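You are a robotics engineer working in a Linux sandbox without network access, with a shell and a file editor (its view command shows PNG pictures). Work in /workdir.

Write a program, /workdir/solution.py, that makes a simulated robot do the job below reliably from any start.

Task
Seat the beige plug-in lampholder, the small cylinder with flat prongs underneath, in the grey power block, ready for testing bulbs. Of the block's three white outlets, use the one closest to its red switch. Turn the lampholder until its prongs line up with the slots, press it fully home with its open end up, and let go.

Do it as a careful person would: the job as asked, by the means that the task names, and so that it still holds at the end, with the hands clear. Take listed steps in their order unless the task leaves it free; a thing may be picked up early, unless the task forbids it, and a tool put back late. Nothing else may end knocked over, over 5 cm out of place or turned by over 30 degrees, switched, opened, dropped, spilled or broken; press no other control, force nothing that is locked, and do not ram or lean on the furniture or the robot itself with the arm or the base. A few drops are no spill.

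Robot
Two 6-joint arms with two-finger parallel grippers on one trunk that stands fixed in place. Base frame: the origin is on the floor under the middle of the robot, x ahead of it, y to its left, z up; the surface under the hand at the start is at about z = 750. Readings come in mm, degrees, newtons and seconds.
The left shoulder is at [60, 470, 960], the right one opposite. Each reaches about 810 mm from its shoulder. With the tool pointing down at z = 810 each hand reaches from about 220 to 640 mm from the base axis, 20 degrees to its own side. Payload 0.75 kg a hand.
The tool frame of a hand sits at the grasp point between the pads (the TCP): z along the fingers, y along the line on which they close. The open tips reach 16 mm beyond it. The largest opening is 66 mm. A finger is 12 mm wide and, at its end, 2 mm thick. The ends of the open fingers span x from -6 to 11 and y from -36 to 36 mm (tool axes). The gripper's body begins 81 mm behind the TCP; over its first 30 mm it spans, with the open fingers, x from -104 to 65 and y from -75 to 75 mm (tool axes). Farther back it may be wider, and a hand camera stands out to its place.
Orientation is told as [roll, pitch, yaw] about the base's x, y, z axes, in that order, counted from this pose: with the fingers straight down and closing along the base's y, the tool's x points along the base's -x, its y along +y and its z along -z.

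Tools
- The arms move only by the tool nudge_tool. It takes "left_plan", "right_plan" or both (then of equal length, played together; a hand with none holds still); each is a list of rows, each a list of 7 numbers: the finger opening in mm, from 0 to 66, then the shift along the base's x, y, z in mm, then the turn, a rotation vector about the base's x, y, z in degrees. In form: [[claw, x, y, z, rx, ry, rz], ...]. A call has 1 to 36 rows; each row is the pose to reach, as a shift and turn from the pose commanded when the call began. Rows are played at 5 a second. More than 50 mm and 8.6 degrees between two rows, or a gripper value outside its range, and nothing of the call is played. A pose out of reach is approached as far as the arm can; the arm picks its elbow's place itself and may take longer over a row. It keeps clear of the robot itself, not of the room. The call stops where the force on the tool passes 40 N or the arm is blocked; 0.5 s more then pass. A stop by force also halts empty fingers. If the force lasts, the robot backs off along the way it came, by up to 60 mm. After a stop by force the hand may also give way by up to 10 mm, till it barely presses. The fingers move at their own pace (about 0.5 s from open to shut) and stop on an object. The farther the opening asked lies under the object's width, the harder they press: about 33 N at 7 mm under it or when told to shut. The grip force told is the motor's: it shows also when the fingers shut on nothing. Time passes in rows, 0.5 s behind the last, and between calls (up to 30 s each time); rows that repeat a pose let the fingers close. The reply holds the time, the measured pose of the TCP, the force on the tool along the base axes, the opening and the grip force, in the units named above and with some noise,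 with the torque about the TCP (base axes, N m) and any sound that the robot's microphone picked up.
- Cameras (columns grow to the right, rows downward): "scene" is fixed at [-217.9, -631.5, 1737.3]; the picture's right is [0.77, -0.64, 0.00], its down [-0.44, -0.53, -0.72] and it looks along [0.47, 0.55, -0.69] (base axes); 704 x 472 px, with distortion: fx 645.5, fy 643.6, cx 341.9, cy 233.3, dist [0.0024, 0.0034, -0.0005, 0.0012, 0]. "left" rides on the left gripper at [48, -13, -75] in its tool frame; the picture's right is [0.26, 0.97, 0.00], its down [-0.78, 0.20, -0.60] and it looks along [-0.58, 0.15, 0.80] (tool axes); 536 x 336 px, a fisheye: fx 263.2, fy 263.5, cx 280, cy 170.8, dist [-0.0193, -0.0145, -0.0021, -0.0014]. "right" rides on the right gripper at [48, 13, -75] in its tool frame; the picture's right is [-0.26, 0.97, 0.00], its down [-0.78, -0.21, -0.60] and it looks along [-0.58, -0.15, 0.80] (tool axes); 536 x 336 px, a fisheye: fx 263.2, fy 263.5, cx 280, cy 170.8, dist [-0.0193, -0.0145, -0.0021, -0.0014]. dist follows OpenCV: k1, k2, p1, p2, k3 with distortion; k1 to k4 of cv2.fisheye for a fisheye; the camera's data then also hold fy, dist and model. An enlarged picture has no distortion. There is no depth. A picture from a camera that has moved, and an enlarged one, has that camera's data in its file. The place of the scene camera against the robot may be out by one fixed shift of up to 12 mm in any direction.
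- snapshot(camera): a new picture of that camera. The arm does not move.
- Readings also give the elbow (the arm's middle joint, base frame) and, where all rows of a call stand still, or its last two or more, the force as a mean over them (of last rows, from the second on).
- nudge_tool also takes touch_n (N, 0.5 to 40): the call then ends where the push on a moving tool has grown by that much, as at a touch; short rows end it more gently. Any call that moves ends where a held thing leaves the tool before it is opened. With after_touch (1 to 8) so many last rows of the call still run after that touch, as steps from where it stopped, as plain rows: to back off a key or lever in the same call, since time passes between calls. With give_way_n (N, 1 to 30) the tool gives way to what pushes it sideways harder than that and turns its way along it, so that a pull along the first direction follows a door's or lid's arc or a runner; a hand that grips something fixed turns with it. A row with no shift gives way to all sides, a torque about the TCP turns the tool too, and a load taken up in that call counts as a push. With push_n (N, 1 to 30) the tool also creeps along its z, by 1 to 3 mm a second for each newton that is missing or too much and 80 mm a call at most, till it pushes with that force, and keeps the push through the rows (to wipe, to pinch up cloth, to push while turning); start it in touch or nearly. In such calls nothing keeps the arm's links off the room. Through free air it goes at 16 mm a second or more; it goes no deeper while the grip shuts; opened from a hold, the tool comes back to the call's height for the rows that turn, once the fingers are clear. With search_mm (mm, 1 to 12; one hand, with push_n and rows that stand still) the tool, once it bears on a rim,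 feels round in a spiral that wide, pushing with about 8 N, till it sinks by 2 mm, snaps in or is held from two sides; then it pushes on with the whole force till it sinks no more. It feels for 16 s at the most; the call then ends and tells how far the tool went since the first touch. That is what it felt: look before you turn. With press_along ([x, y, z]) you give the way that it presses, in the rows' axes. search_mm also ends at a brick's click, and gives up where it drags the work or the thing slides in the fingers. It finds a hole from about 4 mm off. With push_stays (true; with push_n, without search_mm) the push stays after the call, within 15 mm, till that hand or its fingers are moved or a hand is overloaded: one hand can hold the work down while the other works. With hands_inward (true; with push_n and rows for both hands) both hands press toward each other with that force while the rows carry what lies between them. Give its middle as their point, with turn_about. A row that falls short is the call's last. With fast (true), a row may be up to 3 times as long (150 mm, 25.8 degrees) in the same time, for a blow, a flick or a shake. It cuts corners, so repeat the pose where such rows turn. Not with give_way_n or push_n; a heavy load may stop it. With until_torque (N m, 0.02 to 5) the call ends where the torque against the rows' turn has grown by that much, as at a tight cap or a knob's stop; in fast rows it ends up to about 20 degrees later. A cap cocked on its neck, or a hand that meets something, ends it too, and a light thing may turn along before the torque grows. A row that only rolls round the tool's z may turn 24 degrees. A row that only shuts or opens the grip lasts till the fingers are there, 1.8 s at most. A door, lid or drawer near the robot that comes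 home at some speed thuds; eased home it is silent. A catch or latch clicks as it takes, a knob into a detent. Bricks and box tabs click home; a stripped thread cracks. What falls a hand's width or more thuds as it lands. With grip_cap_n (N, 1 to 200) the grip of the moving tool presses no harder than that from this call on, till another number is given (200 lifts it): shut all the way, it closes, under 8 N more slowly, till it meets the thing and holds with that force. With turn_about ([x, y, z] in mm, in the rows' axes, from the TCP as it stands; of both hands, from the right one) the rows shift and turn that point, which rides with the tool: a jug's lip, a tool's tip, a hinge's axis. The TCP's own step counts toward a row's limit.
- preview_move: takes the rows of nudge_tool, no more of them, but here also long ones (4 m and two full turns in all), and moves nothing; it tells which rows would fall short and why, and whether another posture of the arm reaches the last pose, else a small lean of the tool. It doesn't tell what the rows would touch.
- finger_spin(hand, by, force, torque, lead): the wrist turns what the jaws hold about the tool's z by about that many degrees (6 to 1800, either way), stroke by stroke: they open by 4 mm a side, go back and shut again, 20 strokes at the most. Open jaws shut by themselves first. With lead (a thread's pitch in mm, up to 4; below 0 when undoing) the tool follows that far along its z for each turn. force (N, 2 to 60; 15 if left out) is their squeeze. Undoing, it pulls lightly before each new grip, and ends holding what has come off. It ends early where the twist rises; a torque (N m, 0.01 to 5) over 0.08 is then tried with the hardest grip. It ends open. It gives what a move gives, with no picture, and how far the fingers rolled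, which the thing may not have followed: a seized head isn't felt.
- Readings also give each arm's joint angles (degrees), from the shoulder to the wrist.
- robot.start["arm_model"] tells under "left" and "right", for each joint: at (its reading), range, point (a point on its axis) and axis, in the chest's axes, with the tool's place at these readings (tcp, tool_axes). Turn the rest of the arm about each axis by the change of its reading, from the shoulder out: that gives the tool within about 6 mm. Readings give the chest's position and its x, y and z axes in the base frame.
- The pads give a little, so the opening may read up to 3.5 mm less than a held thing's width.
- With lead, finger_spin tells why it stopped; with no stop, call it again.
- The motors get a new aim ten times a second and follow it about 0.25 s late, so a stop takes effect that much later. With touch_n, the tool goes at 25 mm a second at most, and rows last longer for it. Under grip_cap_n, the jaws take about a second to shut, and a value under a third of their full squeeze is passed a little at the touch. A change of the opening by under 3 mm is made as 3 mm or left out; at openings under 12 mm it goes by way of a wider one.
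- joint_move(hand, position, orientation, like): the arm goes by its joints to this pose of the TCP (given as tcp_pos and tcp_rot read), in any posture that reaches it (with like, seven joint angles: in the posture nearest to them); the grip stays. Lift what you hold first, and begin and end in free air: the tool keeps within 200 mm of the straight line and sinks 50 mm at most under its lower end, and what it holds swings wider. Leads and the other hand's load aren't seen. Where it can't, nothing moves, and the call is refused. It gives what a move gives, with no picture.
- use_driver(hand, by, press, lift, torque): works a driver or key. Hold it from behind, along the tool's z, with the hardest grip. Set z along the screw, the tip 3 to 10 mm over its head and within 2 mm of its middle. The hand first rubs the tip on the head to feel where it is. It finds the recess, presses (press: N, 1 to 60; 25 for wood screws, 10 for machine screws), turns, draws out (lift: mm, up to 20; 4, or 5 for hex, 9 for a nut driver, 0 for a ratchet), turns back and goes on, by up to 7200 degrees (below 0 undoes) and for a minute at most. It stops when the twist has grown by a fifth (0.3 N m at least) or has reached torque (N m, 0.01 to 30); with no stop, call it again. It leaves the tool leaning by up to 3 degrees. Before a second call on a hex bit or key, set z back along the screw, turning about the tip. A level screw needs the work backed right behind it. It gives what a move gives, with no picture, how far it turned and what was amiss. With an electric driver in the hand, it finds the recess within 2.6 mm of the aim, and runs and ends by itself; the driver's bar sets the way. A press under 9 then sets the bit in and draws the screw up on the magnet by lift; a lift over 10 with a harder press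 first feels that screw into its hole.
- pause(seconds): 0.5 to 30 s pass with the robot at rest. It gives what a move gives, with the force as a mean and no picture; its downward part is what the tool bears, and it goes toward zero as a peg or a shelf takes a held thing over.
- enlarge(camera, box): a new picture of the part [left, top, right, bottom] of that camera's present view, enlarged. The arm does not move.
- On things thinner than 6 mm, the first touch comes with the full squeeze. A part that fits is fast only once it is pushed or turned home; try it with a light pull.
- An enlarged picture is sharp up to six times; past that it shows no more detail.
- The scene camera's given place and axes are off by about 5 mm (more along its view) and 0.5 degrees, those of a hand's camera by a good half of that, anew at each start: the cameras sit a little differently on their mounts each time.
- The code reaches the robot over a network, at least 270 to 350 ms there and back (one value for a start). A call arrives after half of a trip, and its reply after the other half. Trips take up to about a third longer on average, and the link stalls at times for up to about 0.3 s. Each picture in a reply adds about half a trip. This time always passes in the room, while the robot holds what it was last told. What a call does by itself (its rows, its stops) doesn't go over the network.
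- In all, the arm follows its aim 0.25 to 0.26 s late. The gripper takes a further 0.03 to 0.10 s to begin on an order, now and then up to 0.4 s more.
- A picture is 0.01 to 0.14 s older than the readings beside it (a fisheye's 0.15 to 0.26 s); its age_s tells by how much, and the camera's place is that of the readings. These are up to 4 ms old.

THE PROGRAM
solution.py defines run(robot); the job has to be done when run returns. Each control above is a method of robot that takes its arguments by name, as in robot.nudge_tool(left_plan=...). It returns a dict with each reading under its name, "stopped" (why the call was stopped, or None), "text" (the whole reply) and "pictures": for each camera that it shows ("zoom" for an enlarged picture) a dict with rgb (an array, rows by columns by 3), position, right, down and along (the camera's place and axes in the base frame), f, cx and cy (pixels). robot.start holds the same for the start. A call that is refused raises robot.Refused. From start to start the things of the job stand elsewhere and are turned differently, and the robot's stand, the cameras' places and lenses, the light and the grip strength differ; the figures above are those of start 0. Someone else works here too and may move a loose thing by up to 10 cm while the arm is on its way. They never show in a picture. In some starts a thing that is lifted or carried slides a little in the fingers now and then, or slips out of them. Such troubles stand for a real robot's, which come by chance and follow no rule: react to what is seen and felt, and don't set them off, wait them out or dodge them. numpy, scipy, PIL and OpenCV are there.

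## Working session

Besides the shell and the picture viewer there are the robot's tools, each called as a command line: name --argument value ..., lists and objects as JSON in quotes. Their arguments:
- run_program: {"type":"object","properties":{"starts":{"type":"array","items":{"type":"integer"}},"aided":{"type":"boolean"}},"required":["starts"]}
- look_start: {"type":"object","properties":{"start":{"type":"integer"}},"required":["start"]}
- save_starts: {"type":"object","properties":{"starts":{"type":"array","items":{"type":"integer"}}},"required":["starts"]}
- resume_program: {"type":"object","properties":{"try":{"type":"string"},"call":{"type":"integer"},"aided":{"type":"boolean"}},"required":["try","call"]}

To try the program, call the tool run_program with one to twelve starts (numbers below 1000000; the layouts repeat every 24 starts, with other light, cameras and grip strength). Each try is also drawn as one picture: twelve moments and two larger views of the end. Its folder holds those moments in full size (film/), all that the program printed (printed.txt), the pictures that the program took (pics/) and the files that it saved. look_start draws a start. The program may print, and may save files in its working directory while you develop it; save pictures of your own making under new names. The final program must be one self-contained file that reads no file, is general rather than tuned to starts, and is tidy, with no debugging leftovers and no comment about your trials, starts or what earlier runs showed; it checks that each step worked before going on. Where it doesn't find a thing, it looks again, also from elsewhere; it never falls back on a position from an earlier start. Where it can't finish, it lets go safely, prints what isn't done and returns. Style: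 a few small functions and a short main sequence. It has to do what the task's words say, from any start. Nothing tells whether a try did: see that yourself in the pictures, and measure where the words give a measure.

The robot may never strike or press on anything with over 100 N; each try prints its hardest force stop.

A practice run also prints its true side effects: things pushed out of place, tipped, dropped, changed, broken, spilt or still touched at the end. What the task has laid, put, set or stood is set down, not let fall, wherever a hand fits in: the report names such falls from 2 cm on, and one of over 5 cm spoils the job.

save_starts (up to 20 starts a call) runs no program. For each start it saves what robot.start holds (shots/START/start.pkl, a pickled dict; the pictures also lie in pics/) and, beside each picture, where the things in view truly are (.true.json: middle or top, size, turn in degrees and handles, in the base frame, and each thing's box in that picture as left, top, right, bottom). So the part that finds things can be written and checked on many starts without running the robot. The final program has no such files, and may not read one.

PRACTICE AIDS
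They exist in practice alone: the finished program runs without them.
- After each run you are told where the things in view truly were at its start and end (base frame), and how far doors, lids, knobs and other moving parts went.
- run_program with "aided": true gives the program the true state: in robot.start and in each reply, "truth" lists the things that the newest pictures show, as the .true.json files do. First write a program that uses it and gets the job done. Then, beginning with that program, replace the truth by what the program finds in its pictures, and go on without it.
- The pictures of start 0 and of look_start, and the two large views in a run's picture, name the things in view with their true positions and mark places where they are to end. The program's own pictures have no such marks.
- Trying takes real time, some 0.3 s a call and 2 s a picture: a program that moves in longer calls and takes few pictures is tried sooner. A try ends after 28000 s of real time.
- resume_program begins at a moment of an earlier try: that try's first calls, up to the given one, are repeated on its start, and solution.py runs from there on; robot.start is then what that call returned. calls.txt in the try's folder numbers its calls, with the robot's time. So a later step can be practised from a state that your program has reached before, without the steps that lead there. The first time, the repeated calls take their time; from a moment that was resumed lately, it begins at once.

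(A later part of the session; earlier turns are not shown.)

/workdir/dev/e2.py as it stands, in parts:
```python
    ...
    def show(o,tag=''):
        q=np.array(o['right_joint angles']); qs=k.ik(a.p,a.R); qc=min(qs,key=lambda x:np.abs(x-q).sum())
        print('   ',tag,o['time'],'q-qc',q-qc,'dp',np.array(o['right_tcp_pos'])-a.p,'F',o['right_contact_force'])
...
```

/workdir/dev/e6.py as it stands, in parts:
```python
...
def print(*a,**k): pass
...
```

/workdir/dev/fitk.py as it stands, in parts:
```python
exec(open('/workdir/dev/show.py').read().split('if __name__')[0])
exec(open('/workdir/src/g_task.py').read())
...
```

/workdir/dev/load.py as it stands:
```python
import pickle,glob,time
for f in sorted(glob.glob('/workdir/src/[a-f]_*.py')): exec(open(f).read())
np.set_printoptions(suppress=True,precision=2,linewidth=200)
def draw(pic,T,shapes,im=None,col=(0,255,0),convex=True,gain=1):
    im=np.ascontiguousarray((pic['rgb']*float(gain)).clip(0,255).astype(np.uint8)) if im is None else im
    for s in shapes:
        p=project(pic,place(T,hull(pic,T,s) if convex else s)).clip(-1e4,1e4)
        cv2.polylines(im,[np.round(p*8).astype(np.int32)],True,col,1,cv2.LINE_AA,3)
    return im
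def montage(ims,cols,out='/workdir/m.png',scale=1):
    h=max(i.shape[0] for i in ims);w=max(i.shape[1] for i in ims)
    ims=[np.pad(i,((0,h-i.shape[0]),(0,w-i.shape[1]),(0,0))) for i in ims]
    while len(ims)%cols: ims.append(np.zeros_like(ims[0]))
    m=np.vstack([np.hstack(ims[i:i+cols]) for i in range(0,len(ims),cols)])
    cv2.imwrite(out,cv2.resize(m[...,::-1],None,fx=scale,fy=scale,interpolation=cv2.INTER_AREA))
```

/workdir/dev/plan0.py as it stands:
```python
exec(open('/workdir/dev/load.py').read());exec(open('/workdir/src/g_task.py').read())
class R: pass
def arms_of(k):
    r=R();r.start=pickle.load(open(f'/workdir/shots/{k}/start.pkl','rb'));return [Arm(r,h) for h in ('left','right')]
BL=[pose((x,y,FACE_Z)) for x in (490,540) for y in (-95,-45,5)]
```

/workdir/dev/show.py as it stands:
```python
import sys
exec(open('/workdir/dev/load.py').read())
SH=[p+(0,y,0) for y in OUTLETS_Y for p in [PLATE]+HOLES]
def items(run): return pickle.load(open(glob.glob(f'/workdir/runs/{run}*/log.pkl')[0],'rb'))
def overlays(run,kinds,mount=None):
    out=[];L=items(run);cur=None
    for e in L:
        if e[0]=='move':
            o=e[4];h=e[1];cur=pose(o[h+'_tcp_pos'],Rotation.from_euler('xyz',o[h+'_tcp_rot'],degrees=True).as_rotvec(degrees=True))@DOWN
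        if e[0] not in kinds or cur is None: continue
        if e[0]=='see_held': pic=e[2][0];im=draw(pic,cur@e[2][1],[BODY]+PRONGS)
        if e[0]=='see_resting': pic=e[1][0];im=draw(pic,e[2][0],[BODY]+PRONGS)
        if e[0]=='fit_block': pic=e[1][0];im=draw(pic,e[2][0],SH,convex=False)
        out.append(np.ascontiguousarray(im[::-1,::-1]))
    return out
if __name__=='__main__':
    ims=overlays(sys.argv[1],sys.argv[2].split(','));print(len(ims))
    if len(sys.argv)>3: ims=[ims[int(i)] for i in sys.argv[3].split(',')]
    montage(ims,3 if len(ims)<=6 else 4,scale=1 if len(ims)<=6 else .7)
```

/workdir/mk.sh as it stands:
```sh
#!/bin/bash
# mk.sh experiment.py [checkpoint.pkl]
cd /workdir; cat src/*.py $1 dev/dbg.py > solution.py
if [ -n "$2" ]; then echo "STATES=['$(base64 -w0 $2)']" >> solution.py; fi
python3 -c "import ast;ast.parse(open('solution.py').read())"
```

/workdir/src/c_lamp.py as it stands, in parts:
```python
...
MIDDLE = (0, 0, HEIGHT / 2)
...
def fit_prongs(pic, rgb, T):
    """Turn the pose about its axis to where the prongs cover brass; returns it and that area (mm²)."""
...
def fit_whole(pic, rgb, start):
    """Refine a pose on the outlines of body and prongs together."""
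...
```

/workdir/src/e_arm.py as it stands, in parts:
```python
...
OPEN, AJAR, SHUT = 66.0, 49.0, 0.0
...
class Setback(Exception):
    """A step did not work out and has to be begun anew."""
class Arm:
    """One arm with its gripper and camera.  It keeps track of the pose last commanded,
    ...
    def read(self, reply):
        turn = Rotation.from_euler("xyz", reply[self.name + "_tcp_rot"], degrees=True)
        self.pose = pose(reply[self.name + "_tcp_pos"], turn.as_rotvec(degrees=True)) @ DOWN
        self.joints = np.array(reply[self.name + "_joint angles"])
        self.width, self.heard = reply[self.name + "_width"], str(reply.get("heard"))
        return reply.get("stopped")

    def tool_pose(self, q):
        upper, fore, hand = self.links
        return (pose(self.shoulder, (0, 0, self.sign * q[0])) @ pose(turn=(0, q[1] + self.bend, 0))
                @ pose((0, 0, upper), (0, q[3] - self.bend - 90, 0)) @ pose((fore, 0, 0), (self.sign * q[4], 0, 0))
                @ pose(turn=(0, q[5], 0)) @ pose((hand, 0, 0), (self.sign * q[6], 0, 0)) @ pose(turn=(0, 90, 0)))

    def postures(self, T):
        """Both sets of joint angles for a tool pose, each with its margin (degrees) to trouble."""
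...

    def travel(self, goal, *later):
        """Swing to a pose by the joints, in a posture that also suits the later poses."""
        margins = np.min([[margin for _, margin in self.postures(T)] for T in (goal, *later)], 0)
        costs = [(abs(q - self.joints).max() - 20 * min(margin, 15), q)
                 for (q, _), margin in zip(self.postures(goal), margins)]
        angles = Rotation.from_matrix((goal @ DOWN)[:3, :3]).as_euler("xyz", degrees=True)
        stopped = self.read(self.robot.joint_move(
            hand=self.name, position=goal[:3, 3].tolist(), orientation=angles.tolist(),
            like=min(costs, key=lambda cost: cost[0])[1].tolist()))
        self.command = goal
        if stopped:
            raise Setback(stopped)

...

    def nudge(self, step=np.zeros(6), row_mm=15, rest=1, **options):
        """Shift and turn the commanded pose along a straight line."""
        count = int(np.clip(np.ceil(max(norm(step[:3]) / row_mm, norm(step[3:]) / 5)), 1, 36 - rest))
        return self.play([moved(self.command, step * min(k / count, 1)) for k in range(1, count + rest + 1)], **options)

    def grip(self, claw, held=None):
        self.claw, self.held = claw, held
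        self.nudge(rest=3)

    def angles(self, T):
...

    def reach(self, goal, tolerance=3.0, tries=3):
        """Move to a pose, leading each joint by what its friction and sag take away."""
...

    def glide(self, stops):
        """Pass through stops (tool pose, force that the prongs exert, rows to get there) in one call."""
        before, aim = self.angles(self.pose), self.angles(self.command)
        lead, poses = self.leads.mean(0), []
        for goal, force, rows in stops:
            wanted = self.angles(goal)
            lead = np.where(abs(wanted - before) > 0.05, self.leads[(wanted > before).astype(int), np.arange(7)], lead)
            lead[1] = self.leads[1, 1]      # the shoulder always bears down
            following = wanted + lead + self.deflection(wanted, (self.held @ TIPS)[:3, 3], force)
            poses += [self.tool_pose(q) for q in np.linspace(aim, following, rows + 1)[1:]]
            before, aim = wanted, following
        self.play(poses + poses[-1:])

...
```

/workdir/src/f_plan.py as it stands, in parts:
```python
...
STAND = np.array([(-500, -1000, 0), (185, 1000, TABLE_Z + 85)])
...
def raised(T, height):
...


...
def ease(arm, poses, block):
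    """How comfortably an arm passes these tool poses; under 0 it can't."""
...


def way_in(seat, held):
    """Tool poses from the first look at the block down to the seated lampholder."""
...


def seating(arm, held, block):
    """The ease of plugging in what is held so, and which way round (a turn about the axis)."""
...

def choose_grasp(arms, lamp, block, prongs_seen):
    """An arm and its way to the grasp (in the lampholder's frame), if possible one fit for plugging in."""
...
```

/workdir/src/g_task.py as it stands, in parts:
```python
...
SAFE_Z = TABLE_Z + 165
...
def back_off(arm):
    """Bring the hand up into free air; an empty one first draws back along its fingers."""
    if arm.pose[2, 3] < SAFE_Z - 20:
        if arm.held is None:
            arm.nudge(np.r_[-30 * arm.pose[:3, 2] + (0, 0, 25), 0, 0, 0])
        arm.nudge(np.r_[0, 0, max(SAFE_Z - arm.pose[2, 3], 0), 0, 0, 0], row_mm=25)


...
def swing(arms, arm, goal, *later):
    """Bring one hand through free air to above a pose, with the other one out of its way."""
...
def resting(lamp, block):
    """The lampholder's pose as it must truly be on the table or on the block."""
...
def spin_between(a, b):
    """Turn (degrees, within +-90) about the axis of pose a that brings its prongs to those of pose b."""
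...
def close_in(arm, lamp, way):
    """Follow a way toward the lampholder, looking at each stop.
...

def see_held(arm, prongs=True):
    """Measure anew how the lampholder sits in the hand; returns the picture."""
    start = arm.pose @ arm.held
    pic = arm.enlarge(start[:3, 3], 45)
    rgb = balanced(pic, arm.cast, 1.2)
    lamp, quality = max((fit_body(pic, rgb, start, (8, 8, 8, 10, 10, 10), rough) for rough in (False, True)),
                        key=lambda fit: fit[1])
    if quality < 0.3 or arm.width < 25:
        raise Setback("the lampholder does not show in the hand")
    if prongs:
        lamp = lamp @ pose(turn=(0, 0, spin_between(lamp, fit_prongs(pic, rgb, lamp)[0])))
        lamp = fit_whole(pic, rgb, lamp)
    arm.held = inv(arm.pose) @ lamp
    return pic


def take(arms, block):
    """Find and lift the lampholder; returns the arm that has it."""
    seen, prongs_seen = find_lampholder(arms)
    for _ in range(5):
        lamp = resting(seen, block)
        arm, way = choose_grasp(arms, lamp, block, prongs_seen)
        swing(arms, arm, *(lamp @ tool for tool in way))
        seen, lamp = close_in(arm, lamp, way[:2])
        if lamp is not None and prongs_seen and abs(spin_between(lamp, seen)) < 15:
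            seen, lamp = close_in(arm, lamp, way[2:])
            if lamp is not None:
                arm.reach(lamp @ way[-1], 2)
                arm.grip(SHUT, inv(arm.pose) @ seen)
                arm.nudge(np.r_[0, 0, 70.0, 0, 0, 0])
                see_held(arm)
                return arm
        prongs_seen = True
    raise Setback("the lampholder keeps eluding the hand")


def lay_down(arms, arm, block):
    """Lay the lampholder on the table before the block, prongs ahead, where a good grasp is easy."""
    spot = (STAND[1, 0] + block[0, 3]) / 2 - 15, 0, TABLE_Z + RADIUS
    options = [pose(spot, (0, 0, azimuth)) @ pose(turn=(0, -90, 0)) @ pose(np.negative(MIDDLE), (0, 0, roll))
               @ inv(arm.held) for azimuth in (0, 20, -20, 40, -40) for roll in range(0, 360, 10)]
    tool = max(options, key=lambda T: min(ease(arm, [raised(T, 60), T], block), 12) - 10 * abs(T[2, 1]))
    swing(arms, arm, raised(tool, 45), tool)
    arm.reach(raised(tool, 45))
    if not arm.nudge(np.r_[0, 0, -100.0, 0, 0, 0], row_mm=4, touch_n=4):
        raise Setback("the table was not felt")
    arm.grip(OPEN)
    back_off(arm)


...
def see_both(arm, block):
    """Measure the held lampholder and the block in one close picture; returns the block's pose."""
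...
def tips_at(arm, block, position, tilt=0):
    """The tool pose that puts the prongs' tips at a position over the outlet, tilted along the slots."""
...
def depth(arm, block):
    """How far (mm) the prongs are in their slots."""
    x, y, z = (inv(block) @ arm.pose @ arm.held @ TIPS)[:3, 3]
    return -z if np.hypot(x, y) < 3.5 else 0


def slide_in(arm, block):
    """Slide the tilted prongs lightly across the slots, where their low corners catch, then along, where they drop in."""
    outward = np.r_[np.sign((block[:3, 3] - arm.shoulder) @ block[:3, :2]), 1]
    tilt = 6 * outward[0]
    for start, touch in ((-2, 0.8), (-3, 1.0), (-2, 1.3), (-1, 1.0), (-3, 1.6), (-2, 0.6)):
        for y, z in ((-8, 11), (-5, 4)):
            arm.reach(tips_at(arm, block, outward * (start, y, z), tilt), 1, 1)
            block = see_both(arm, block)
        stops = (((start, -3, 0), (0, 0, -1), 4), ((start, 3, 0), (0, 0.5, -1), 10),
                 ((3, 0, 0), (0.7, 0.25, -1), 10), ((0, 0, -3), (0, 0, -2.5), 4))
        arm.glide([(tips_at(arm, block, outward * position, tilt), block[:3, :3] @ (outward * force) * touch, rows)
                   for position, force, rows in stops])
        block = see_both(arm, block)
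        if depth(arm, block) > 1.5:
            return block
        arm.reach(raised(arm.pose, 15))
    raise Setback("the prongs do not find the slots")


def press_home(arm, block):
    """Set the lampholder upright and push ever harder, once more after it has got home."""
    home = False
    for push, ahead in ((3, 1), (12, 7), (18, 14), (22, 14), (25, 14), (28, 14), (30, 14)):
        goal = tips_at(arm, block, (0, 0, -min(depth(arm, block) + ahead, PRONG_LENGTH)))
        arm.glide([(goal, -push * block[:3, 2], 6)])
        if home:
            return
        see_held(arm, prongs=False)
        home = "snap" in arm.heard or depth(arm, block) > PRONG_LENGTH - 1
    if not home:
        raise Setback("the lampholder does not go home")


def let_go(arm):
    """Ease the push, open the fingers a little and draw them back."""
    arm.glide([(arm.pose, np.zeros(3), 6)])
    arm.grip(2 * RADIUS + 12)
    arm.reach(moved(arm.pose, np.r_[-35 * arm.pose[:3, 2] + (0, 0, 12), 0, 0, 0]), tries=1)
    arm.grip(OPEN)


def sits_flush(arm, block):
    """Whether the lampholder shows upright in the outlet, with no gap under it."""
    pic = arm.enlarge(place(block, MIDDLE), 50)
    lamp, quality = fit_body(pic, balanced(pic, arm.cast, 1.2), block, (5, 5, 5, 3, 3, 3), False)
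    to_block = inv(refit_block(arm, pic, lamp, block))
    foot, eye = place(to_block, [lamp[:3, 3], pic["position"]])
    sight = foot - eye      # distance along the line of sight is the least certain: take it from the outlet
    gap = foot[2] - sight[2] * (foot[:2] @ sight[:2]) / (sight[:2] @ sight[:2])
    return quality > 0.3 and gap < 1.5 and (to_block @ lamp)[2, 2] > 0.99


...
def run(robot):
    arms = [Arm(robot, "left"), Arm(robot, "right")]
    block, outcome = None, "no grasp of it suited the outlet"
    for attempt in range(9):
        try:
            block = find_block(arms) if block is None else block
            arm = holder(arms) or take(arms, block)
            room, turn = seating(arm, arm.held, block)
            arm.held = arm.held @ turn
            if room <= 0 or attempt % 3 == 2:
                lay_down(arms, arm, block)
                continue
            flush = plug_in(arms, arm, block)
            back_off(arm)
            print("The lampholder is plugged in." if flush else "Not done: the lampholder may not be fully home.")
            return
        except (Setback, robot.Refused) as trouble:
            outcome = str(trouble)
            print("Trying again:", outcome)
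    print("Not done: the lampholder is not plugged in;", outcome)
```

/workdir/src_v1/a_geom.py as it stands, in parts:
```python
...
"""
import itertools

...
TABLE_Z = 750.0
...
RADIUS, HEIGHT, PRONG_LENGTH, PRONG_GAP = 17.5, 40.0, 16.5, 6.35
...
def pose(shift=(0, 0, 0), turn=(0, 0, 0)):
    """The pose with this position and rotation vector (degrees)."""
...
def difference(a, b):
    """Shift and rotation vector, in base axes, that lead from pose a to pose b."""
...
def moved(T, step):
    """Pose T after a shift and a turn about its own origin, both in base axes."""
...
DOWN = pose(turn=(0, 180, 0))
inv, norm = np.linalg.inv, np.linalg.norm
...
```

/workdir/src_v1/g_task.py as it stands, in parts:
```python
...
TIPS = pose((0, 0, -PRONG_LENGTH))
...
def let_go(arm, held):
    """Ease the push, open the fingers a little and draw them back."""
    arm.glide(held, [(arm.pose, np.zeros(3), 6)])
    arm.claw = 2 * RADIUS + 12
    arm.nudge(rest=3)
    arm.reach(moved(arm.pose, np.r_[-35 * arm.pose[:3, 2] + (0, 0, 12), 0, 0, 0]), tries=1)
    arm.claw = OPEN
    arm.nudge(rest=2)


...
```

```bash
cd /workdir; cat > /tmp/p.py <<'E'
exec(open('/workdir/dev/plan0.py').read())
exec(open('/workdir/dev/show.py').read().split('if __name__')[0].replace("exec(open('/workdir/dev/load.py').read())",''))
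np.set_printoptions(precision=0)
for run,k in (('022_start4',4),('022_start1',1)):
    A=arms_of(k);L=items(run)
    o=[e for e in L if e[0]=='move'][-1];arm=A[o[1]=='right'];arm.read(o[4])
    held=[e for e in L if e[0]=='see_held'][-1][2][1];block=pose((490,-45,790))
    e,turn=seating(arm,held,block);way=way_in(block,held@turn);goal=raised(way[0],915-way[0][2,3])
    print(run,e,arm.joints,[(q,round(m)) for q,m in arm.postures(goal)])
    for q1,m in arm.postures(goal):
        P=np.array([arm.tool_pose(q)[:3,3] for q in np.linspace(arm.joints,q1,9)]);print(P.T,norm(P-np.linspace(P[0],P[-1],9),axis=1).max())
print(arm.limits.T)
E
python3 /tmp/p.py
```

```text
022_start4 2.813095009416136 [ 46.  -2.   0. 134.  46.  12. 157.] [(array([ 49.,  27.,   0.,  94.,  37.,  16., -44.]), 8), (array([  49.,   27.,    0.,   94., -143.,  -16.,  136.]), 8)]
[[314. 330. 345. 360. 374. 387. 399. 411. 422.]
 [163. 142. 121. 100.  79.  59.  39.  20.   1.]
 [912. 916. 919. 921. 921. 921. 920. 918. 915.]] 10.172490837294905
[[314. 346. 377. 400. 413. 417. 417. 417. 422.]
 [163. 152. 134. 107.  77.  48.  23.   7.   1.]
 [912. 916. 927. 940. 950. 954. 948. 934. 915.]] 58.37346983317398
022_start1 -4.642471217729147 [ 57.  17.   0. 109.  32.  18. 175.] [(array([ 50.,  15.,   0., 115., -97.,   3., 101.]), -5), (array([ 50.,  15.,   0., 115.,  83.,  -3., -79.]), -5)]
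[[311. 330. 349. 366. 380. 391. 398. 402. 403.]
 [-23. -40. -53. -64. -71. -76. -79. -81. -83.]
 [901. 896. 896. 898. 903. 908. 912. 915. 915.]] 29.841101569847762
[[311. 320. 331. 343. 355. 368. 380. 392. 403.]
 [-23. -24. -26. -30. -37. -46. -56. -69. -83.]
 [901. 906. 910. 913. 916. 917. 918. 917. 915.]] 17.903472788701862
[[-175. -104.    0.    2. -175. -105. -175.]
 [ 175.   70.    0.  178.  175.  126.  175.]]
```

```bash
cd /workdir; sed -n 74,82p runs/022_start4/calls.txt; python3 - <<'E'
import pickle,base64
s=pickle.load(open('/workdir/shots/4/start.pkl','rb'))
for p in s['pictures'].values(): p['rgb']=p['rgb'][::8,::8]
open('/workdir/dev/r5.py','w').write('''
def run(robot):
    import base64
    class R: start=pickle.loads(base64.b64decode(%r))
    arm=Arm(R,'left');arm.robot=robot;arm.read(robot.start);q0=arm.joints.copy()
    def tryq(q,like=True):
        goal=arm.tool_pose(np.array(q,float));angles = Rotation.from_matrix((goal @ DOWN)[:3, :3]).as_euler("xyz", degrees=True)
        try:
            arm.read(robot.joint_move(hand='left',position=goal[:3,3].tolist(),orientation=angles.tolist(),**({'like':list(map(float,q))} if like else {})));print('ok',q,like,'->',arm.joints);return True
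        except robot.Refused as e: print('REF',q,like,e)
    for q,like in (([49,27,0,94,-143,-16,136],1),([49,27,0,94,37,16,-44],1),([49,27,0,94,37,16,-44],0),([47,10,0,115,42,14,70],1),([46,-2,0,130,46,12,150],1),([46,-2,0,130,46,40,150],1)):
        if tryq(q,like): break
    for q in ([47,10,0,115,42,14,70],[49,27,0,94,37,16,-44],[49,27,0,94,-143,-16,136],[46,-2,0,134,46,12,157]): tryq(q)
'''%base64.b64encode(pickle.dumps(s)))
E
./mk.sh dev/r5.py
```

```text
74 99.1 s nudge_tool
```

resume_program --try "022_start4" --call 74

```text
start 4: the program ran to its end; ended at 104 s after 9 calls; force stops 1, the hardest at 40 N; side effects: socket adapter is still touched; picture: runs/023_start4/film.png
truly, at the start (base frame, mm): plug-in lampholder middle [348.0, 67.0, 778.0], turned 150.0 degrees; right bench outlet middle [490.0, -45.0, 781.0], turned -90.0 degrees; reset button middle [480.0, -84.0, 792.0], slid to -0.0 (shut 0.0, open 3.0); power block switch middle [490.0, -142.0, 794.0], turned to -12.0 degrees (shut -12.0, open 12.0); test button middle [500.0, -84.0, 792.0], slid to -0.0 (shut 0.0, open 3.0); dimmer knob middle [490.0, -213.0, 797.0], turned to 135.0 degrees (shut -135.0, open 135.0); pliers middle [433.0, -249.0, 758.0], turned 88.0 degrees; battery cap middle [575.0, 73.0, 759.0], turned 99.0 degrees; outlet tester middle [578.0, 159.0, 763.0], turned -107.0 degrees; voltage pen middle [585.0, 0.0, 759.0], turned 99.0 degrees; insulating tape middle [500.0, -322.0, 759.0], turned -90.0 degrees; cross screwdriver middle [595.0, -225.0, 765.0], turned -84.0 degrees; fourth lampholder middle [529.0, 453.0, 767.0], turned to 0.0 degrees (shut -2.0, open 2.0)
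truly, at the end (base frame, mm): plug-in lampholder middle [331.0, 158.0, 903.0], turned 103.0 degrees; right bench outlet middle [490.0, -45.0, 781.0], turned -90.0 degrees; pliers middle [433.0, -249.0, 758.0], turned 88.0 degrees; dimmer knob middle [490.0, -213.0, 797.0], turned to 135.0 degrees (shut -135.0, open 135.0); insulating tape middle [500.0, -322.0, 759.0], turned -90.0 degrees; outlet tester middle [578.0, 159.0, 763.0], turned -107.0 degrees; battery cap middle [575.0, 73.0, 759.0], turned 99.0 degrees; reset button middle [480.0, -84.0, 792.0], slid to -0.0 (shut 0.0, open 3.0); power block switch middle [490.0, -142.0, 794.0], turned to -12.0 degrees (shut -12.0, open 12.0); test button middle [500.0, -84.0, 792.0], slid to -0.0 (shut 0.0, open 3.0); voltage pen middle [585.0, 0.0, 759.0], turned 99.0 degrees; cross screwdriver middle [595.0, -225.0, 765.0], turned -84.0 degrees; sponge middle [600.0, -520.0, 816.0]; fourth lampholder middle [529.0, 453.0, 767.0], turned to 0.0 degrees (shut -2.0, open 2.0); extension cord middle [442.0, 538.0, 754.0]
truly, parts that move: reset button slides from 0 (shut) to 3 (open) mm: -0 at the start, -0 to -0 on the way, -0 at the end; power block switch turns from -12 (shut) to 12 (open) degrees: -12 at the start, -12 to -12 on the way, -12 at the end; test button slides from 0 (shut) to 3 (open) mm: -0 at the start, -0 to -0 on the way, -0 at the end; dimmer knob turns from -135 (shut) to 135 (open) degrees: 135 at the start, 135 to 135 on the way, 135 at the end; fourth lampholder turns from -2 (shut) to 2 (open) degrees: 0 at the start, 0 to 0 on the way, 0 at the end
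REF [49, 27, 0, 94, -143, -16, 136] 1 it found no way there; nothing moved
REF [49, 27, 0, 94, 37, 16, -44] 1 it found no way there; nothing moved
REF [49, 27, 0, 94, 37, 16, -44] 0 it found no way there; nothing moved
REF [47, 10, 0, 115, 42, 14, 70] 1 it found no way there; nothing moved
ok [46, -2, 0, 130, 46, 12, 150] 1 -> [ 46.   -2.    0.  131.1  46.3  12.  149.6]
REF [47, 10, 0, 115, 42, 14, 70] True it found no way there; nothing moved
REF [49, 27, 0, 94, 37, 16, -44] True it found no way there; nothing moved
REF [49, 27, 0, 94, -143, -16, 136] True it found no way there; nothing moved
ok [46, -2, 0, 134, 46, 12, 157] True -> [ 46.   -1.9   0.  133.9  47.   11.8 155.4]
```

```bash
cd /workdir; python3 - <<'E'
s=open('/workdir/dev/r5.py').read()
s=s[:s.index('    for q,like in')].replace("print('ok',q,like,'->',arm.joints)","print('ok',np.array(q)-q0,end='; ')").replace("print('REF',q,like,e)","print('REF',np.array(q)-q0,end='; ')")
s+='''    np.set_printoptions(precision=0)
    for j,ds in ((6,(-20,-40,-60,-90,-150)),(0,(-30,)),(5,(30,60)),(4,(-40,-80,60)),(3,(-30,))):
        for d in ds:
            q=q0.copy();q[j]+=d
            if tryq(q):
                if not tryq(q0): return
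        print()
'''
open('/workdir/dev/r6.py','w').write(s)
E
./mk.sh dev/r6.py
```

```text
(no output)
```

resume_program --try "022_start4" --call 74

```text
start 4: the program ran to its end; ended at 137 s after 22 calls; force stops 0; side effects: socket adapter is still touched; picture: runs/024_start4/film.png
truly, at the start (base frame, mm): plug-in lampholder middle [348.0, 67.0, 778.0], turned 150.0 degrees; right bench outlet middle [490.0, -45.0, 781.0], turned -90.0 degrees; reset button middle [480.0, -84.0, 792.0], slid to -0.0 (shut 0.0, open 3.0); power block switch middle [490.0, -142.0, 794.0], turned to -12.0 degrees (shut -12.0, open 12.0); test button middle [500.0, -84.0, 792.0], slid to -0.0 (shut 0.0, open 3.0); dimmer knob middle [490.0, -213.0, 797.0], turned to 135.0 degrees (shut -135.0, open 135.0); pliers middle [433.0, -249.0, 758.0], turned 88.0 degrees; battery cap middle [575.0, 73.0, 759.0], turned 99.0 degrees; outlet tester middle [578.0, 159.0, 763.0], turned -107.0 degrees; voltage pen middle [585.0, 0.0, 759.0], turned 99.0 degrees; insulating tape middle [500.0, -322.0, 759.0], turned -90.0 degrees; cross screwdriver middle [595.0, -225.0, 765.0], turned -84.0 degrees; fourth lampholder middle [529.0, 453.0, 767.0], turned to 0.0 degrees (shut -2.0, open 2.0)
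truly, at the end (base frame, mm): plug-in lampholder middle [328.0, 158.0, 892.0], turned -160.0 degrees; right bench outlet middle [490.0, -45.0, 781.0], turned -90.0 degrees; pliers middle [433.0, -249.0, 758.0], turned 88.0 degrees; dimmer knob middle [490.0, -213.0, 797.0], turned to 135.0 degrees (shut -135.0, open 135.0); outlet tester middle [578.0, 159.0, 763.0], turned -107.0 degrees; insulating tape middle [500.0, -322.0, 759.0], turned -90.0 degrees; battery cap middle [575.0, 73.0, 759.0], turned 99.0 degrees; reset button middle [480.0, -84.0, 792.0], slid to -0.0 (shut 0.0, open 3.0); power block switch middle [490.0, -142.0, 794.0], turned to -12.0 degrees (shut -12.0, open 12.0); test button middle [500.0, -84.0, 792.0], slid to -0.0 (shut 0.0, open 3.0); voltage pen middle [585.0, 0.0, 759.0], turned 99.0 degrees; voltage pen button middle [588.0, -14.0, 770.0], slid to -0.0 (shut 0.0, open 2.0); cross screwdriver middle [595.0, -225.0, 765.0], turned -84.0 degrees; sponge middle [600.0, -520.0, 816.0]; extension cord middle [442.0, 538.0, 754.0]
truly, parts that move: reset button slides from 0 (shut) to 3 (open) mm: -0 at the start, -0 to -0 on the way, -0 at the end; power block switch turns from -12 (shut) to 12 (open) degrees: -12 at the start, -12 to -12 on the way, -12 at the end; test button slides from 0 (shut) to 3 (open) mm: -0 at the start, -0 to -0 on the way, -0 at the end; dimmer knob turns from -135 (shut) to 135 (open) degrees: 135 at the start, 135 to 135 on the way, 135 at the end; fourth lampholder turns from -2 (shut) to 2 (open) degrees: 0 at the start, 0 to 0 on the way, 0 at the end; voltage pen button slides from 0 (shut) to 2 (open) mm: -0 at the start, -0 to -0 on the way, -0 at the end
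ok [  0.   0.   0.   0.   0.   0. -20.]; ok [0. 0. 0. 0. 0. 0. 0.]; ok [  0.   0.   0.   0.   0.   0. -40.]; ok [0. 0. 0. 0. 0. 0. 0.]; ok [  0.   0.   0.   0.   0.   0. -60.]; ok [0. 0. 0. 0. 0. 0. 0.]; REF [  0.   0.   0.   0.   0.   0. -90.]; REF [   0.    0.    0.    0.    0.    0. -150.]; 
ok [-30.   0.   0.   0.   0.   0.   0.]; ok [0. 0. 0. 0. 0. 0. 0.]; 
ok [ 0.  0.  0.  0.  0. 30.  0.]; ok [0. 0. 0. 0. 0. 0. 0.]; ok [ 0.  0.  0.  0.  0. 60.  0.]; ok [0. 0. 0. 0. 0. 0. 0.]; 
ok [  0.   0.   0.   0. -40.   0.   0.]; ok [0. 0. 0. 0. 0. 0. 0.]; ok [  0.   0.   0.   0. -80.   0.   0.]; ok [0. 0. 0. 0. 0. 0. 0.]; ok [ 0.  0.  0.  0. 60.  0.  0.]; ok [0. 0. 0. 0. 0. 0. 0.]; 
ok [  0.   0.   0. -30.   0.   0.   0.]; ok [0. 0. 0. 0. 0. 0. 0.];
```

```bash
cd /workdir; python3 - <<'E'
s=open('/workdir/dev/r6.py').read()
s=s[:s.index('    for j,ds in')]
s+='''    def d(*x): return tryq(q0+np.array(x))
    for k in range(1,6): d(0,0,0,0,0,0,-45*k)
    print();d(0,0,0,0,0,0,0)
    for k in (4,3,2,1,0): d(0,0,0,0,0,0,-45*k)
    print();d(0,0,0,0,0,50,0);d(0,0,0,0,0,50,-90);d(0,0,0,0,0,50,0);d(0,0,0,0,0,0,0);d(0,0,0,0,-100,0,0);d(0,0,0,0,0,0,0)
    print();d(0,0,0,0,0,0,-70);d(0,0,0,0,0,0,0);d(0,0,0,0,0,0,-80);d(0,0,0,0,0,0,0)
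'''
open('/workdir/dev/r7.py','w').write(s)
E
./mk.sh dev/r7.py
```

```text
(no output)
```

resume_program --try "022_start4" --call 74

```text
start 4: the program ran to its end; ended at 132 s after 21 calls; force stops 0; side effects: socket adapter is still touched; picture: runs/025_start4/film.png
truly, at the start (base frame, mm): plug-in lampholder middle [348.0, 67.0, 778.0], turned 150.0 degrees; right bench outlet middle [490.0, -45.0, 781.0], turned -90.0 degrees; reset button middle [480.0, -84.0, 792.0], slid to -0.0 (shut 0.0, open 3.0); power block switch middle [490.0, -142.0, 794.0], turned to -12.0 degrees (shut -12.0, open 12.0); test button middle [500.0, -84.0, 792.0], slid to -0.0 (shut 0.0, open 3.0); dimmer knob middle [490.0, -213.0, 797.0], turned to 135.0 degrees (shut -135.0, open 135.0); pliers middle [433.0, -249.0, 758.0], turned 88.0 degrees; battery cap middle [575.0, 73.0, 759.0], turned 99.0 degrees; outlet tester middle [578.0, 159.0, 763.0], turned -107.0 degrees; voltage pen middle [585.0, 0.0, 759.0], turned 99.0 degrees; insulating tape middle [500.0, -322.0, 759.0], turned -90.0 degrees; cross screwdriver middle [595.0, -225.0, 765.0], turned -84.0 degrees; fourth lampholder middle [529.0, 453.0, 767.0], turned to 0.0 degrees (shut -2.0, open 2.0)
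truly, at the end (base frame, mm): plug-in lampholder middle [330.0, 158.0, 890.0], turned -135.0 degrees; right bench outlet middle [490.0, -45.0, 781.0], turned -90.0 degrees; pliers middle [433.0, -249.0, 758.0], turned 88.0 degrees; dimmer knob middle [490.0, -213.0, 797.0], turned to 135.0 degrees (shut -135.0, open 135.0); outlet tester middle [578.0, 159.0, 763.0], turned -107.0 degrees; insulating tape middle [500.0, -322.0, 759.0], turned -90.0 degrees; battery cap middle [575.0, 73.0, 759.0], turned 99.0 degrees; reset button middle [480.0, -84.0, 792.0], slid to -0.0 (shut 0.0, open 3.0); power block switch middle [490.0, -142.0, 794.0], turned to -12.0 degrees (shut -12.0, open 12.0); test button middle [500.0, -84.0, 792.0], slid to -0.0 (shut 0.0, open 3.0); voltage pen middle [585.0, 0.0, 759.0], turned 99.0 degrees; voltage pen button middle [588.0, -14.0, 770.0], slid to -0.0 (shut 0.0, open 2.0); cross screwdriver middle [595.0, -225.0, 765.0], turned -84.0 degrees; sponge middle [600.0, -520.0, 816.0]; extension cord middle [442.0, 538.0, 754.0]
truly, parts that move: reset button slides from 0 (shut) to 3 (open) mm: -0 at the start, -0 to -0 on the way, -0 at the end; power block switch turns from -12 (shut) to 12 (open) degrees: -12 at the start, -12 to -12 on the way, -12 at the end; test button slides from 0 (shut) to 3 (open) mm: -0 at the start, -0 to -0 on the way, -0 at the end; dimmer knob turns from -135 (shut) to 135 (open) degrees: 135 at the start, 135 to 135 on the way, 135 at the end; fourth lampholder turns from -2 (shut) to 2 (open) degrees: 0 at the start, 0 to 0 on the way, 0 at the end; voltage pen button slides from 0 (shut) to 2 (open) mm: -0 at the start, -0 to -0 on the way, -0 at the end
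ok [  0.   0.   0.   0.   0.   0. -45.]; ok [  0.   0.   0.   0.   0.   0. -90.]; ok [   0.    0.    0.    0.    0.    0. -135.]; ok [   0.    0.    0.    0.    0.    0. -180.]; ok [   0.    0.    0.    0.    0.    0. -225.]; 
REF [0. 0. 0. 0. 0. 0. 0.]; ok [   0.    0.    0.    0.    0.    0. -180.]; ok [   0.    0.    0.    0.    0.    0. -135.]; ok [  0.   0.   0.   0.   0.   0. -90.]; ok [  0.   0.   0.   0.   0.   0. -45.]; ok [0. 0. 0. 0. 0. 0. 0.]; 
ok [ 0.  0.  0.  0.  0. 50.  0.]; ok [  0.   0.   0.   0.   0.  50. -90.]; ok [ 0.  0.  0.  0.  0. 50.  0.]; ok [0. 0. 0. 0. 0. 0. 0.]; ok [   0.    0.    0.    0. -100.    0.    0.]; ok [0. 0. 0. 0. 0. 0. 0.]; 
REF [  0.   0.   0.   0.   0.   0. -70.]; ok [0. 0. 0. 0. 0. 0. 0.]; REF [  0.   0.   0.   0.   0.   0. -80.]; ok [0. 0. 0. 0. 0. 0. 0.];
```

```bash
cd /workdir; python3 - <<'E'
s=open('src/e_arm.py').read()
old=s[s.index('    def travel('):s.index('    def nudge(')]
new='''    def posture(self, goal, *later):
        """Joint angles for a pose: near the present ones, and fit for the later poses too."""
        margins = np.min([[margin for _, margin in self.postures(T)] for T in (goal, *later)], 0)
        costs = [(abs(q - self.joints).max() - 20 * min(margin, 15), q)
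                 for (q, _), margin in zip(self.postures(goal), margins)]
        return min(costs, key=lambda cost: cost[0])[1]

    def joint_move(self, q):
        goal = self.tool_pose(q)
        angles = Rotation.from_matrix((goal @ DOWN)[:3, :3]).as_euler("xyz", degrees=True)
        self.follow(goal, self.robot.joint_move(hand=self.name, position=goal[:3, 3].tolist(),
                                                orientation=angles.tolist(), like=q.tolist()))

    def travel(self, goal, *later):
        """Swing to a pose by the joints; in stages, where the hand would dip or the whole swing is refused."""
        end = self.posture(goal, *later)
        floor = min(self.pose[2, 3], goal[2, 3])
        if min(self.tool_pose(q)[2, 3] for q in np.linspace(self.joints, end, 12)) > floor - 20:
            with contextlib.suppress(self.robot.Refused):
                return self.joint_move(end)
        for q in np.linspace(self.joints, end, int(abs(end - self.joints).max() / 40) + 2)[1:-1]:
            while self.tool_pose(q)[2, 3] < floor + 10:
                q[1] -= 1
            self.joint_move(q)
        self.joint_move(end)

    def follow(self, command, reply, may_stop=False):
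        """Take in the reply to a move; returns whether it was stopped."""
        self.read(reply)
        self.command = self.pose if reply["stopped"] else command
        if reply["stopped"] and not may_stop:
            raise Setback(reply["stopped"])
        return bool(reply["stopped"])

    def play(self, poses, may_stop=False, **options):
        """Command these tool poses, one a row."""
        rows = [[self.claw, *difference(self.command, T).tolist()] for T in poses]
        return self.follow(poses[-1], self.robot.nudge_tool(**{self.name + "_plan": rows}, **options), may_stop)

'''
s=s.replace(old,new)
s=s.replace('''str(reply.get("heard"))
        return reply.get("stopped")
''','''str(reply.get("heard"))
''')
s=s.replace("def glide(self, stops):","def glide(self, stops, may_stop=False):").replace("self.play(poses + poses[-1:])","self.play(poses + poses[-1:], may_stop)")
open('src/e_arm.py','w').write(s)
s=open('src/a_geom.py').read().replace("import itertools","import contextlib\nimport itertools");open('src/a_geom.py','w').write(s)

s=open('src/g_task.py').read()
s=s.replace('''def see_held(arm, prongs=True):''','def see_held(arm):')
s=s.replace('''    if prongs:
        lamp = lamp @ pose(turn=(0, 0, spin_between(lamp, fit_prongs(pic, rgb, lamp)[0])))
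        lamp = fit_whole(pic, rgb, lamp)
    arm.held = inv(arm.pose) @ lamp
''','''    lamp = lamp @ pose(turn=(0, 0, spin_between(lamp, fit_prongs(pic, rgb, lamp)[0])))
    arm.held = inv(arm.pose) @ fit_whole(pic, rgb, lamp)
''')
s=s.replace('''            seen, lamp = close_in(arm, lamp, way[2:])
''','''            arm.claw = OPEN if lamp[2, 2] > 0.7 else AJAR
            seen, lamp = close_in(arm, lamp, way[2:])
''')
s=s.replace('''        arm.nudge(np.r_[0, 0, max(SAFE_Z - arm.pose[2, 3], 0), 0, 0, 0], row_mm=25)
''','''            arm.claw = OPEN
        arm.nudge(np.r_[0, 0, max(SAFE_Z - arm.pose[2, 3], 0), 0, 0, 0], row_mm=25)
''')
s=s.replace('''row_mm=4, touch_n=4):
        raise Setback("the table was not felt")
    arm.grip(OPEN)''','''row_mm=4, may_stop=True, touch_n=4):
        raise Setback("the table was not felt")
    arm.grip(AJAR)''')
s=s.replace('''((0, 0, -3), (0, 0, -2.5), 4))''','''((0, 0, -3), (0, 0, -3.5), 4))''')
s=s.replace('''        block = see_both(arm, block)
        if depth(arm, block) > 1.5:
            return block
''','''        held = arm.held
        block = see_both(arm, block)
        entered, arm.held = depth(arm, block) > 1.8, held      # half hidden prongs show their turn poorly
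        if entered:
            return block
''')
old=s[s.index('def press_home'):s.index('def sits_flush')]
new='''def press_home(arm, block):
    """Set the lampholder upright and push ever harder until it snaps in; then push once more."""
    def push(force):
        goal = tips_at(arm, block, (0, 0, -min(depth(arm, block) + force / 2, PRONG_LENGTH)))
        arm.glide([(goal, -force * block[:3, 2], 5)], may_stop=True)
    for force in (3, 11, 17, 21, 24, 27, 30, 30):
        push(force)
        if "snap" in arm.heard or depth(arm, block) > PRONG_LENGTH + 2:
            break
    push(min(force, 24))


def let_go(arm):
    """Ease the push, open the fingers a little and draw them back."""
    arm.glide([(arm.pose, np.zeros(3), 6)], may_stop=True)
    arm.grip(AJAR)
    arm.reach(moved(arm.pose, np.r_[-35 * arm.pose[:3, 2] + (0, 0, 12), 0, 0, 0]), tries=1)


'''
s=s.replace(old,new)
s=s.replace('''    x, y, z = (inv(block) @ arm.pose @ arm.held @ TIPS)[:3, 3]
    return -z if np.hypot(x, y) < 3.5 else 0
''','''    return -(inv(block) @ arm.pose @ arm.held @ TIPS)[2, 3]
''')
open('src/g_task.py','w').write(s)
E
cat > dev/plan1.py <<'E'
exec(open('/workdir/dev/plan0.py').read())
from multiprocessing import Pool
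from collections import Counter
A=arms_of(7)
def dip(arm,a,b):
    arm.joints=np.array([26,-5,0,103,0,83,5.]);arm.joints=arm.posture(raised(a[0],max(0,SAFE_Z-a[0][2,3])),*a)
    q0=arm.angles(raised(a[-1],SAFE_Z-a[-1][2,3]));arm.joints=q0;q1=arm.posture(raised(b[0],SAFE_Z-b[0][2,3]),*b)
    return SAFE_Z-min(arm.tool_pose(q)[2,3] for q in np.linspace(q0,q1,12))
def one(seed):
    r=np.random.default_rng(seed);block=BL[r.integers(6)]
    x,y=r.uniform(220,block[0,3]-62),r.uniform(-170,230)
    lamp=pose((x,y,TABLE_Z+RADIUS),(0,0,r.uniform(0,360)))@pose(turn=(0,90,0))@pose((0,0,-20),(0,0,r.uniform(0,180)))
    out=[]
    for n in range(4):
        try: arm,way=choose_grasp(A,lamp,block,True)
        except Setback: return out+['none'],(x,y,lamp[:2,2].round(1),block[:2,3]),0
        held=inv(way[-1]);e,turn=seating(arm,held,block);tools=[lamp@T for T in way]
        if e>0: return out+['seat'],round(e),dip(arm,tools,way_in(block,held@turn))
        tool=resting_place(arm,held,block);out.append('lay' if ease(arm,[raised(tool,60),tool],block)>0 else 'badlay')
        lamp=resting(tool@held,block)
    return out,0,0
if __name__=='__main__':
    t=time.time();R=Pool(2).map(one,range(160));print(Counter(' '.join(r[0]) for r in R),time.time()-t)
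    print([r[1] for r in R if r[0][-1]=='none']);print('dips',np.percentile([r[2] for r in R],[50,80,90,95,100]));print('ease',np.percentile([r[1] for r in R if r[0][-1]=='seat'],[5,10,25,50]))
E
python3 - <<'E'
s=open('/workdir/src/g_task.py').read()
old=s[s.index('    spot = (STAND'):s.index('    swing(arms, arm, raised(tool, 45), tool)')]
s=s.replace(old,"    tool = resting_place(arm, arm.held, block)\n").replace('"""Lay the lampholder on the table before the block, prongs ahead, where a good grasp is easy."""','"""Lay the lampholder on the table, to be taken anew."""')
open('/workdir/src/g_task.py','w').write(s)
open('/workdir/src/f_plan.py','a').write('''

def resting_place(arm, held, block):
    """The tool pose that lays what is held before the block, prongs ahead, where a good grasp is easy."""
    spot = (STAND[1, 0] + block[0, 3]) / 2 - 15, 0, TABLE_Z + RADIUS
    options = [pose(spot, (0, 0, azimuth)) @ pose(turn=(0, -90, 0)) @ pose(np.negative(MIDDLE), (0, 0, roll))
               @ inv(held) for azimuth in (0, 20, -20, 40, -40) for roll in range(0, 360, 10)]
    return max(options, key=lambda T: min(ease(arm, [raised(T, 60), T], block), 12))
''')
E
python3 dev/plan1.py
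```

```text
Counter({'seat': 88, 'lay seat': 56, 'lay lay lay lay': 12, 'badlay seat': 2, 'badlay lay lay lay': 1, 'none': 1}) 35.19114637374878
[(223.51578541155777, 222.32042710771032, array([-0.2, -1. ]), array([490.,   5.]))]
dips [26.19 45.77 52.06 54.84 59.03]
ease [3. 4. 7. 8.]
```

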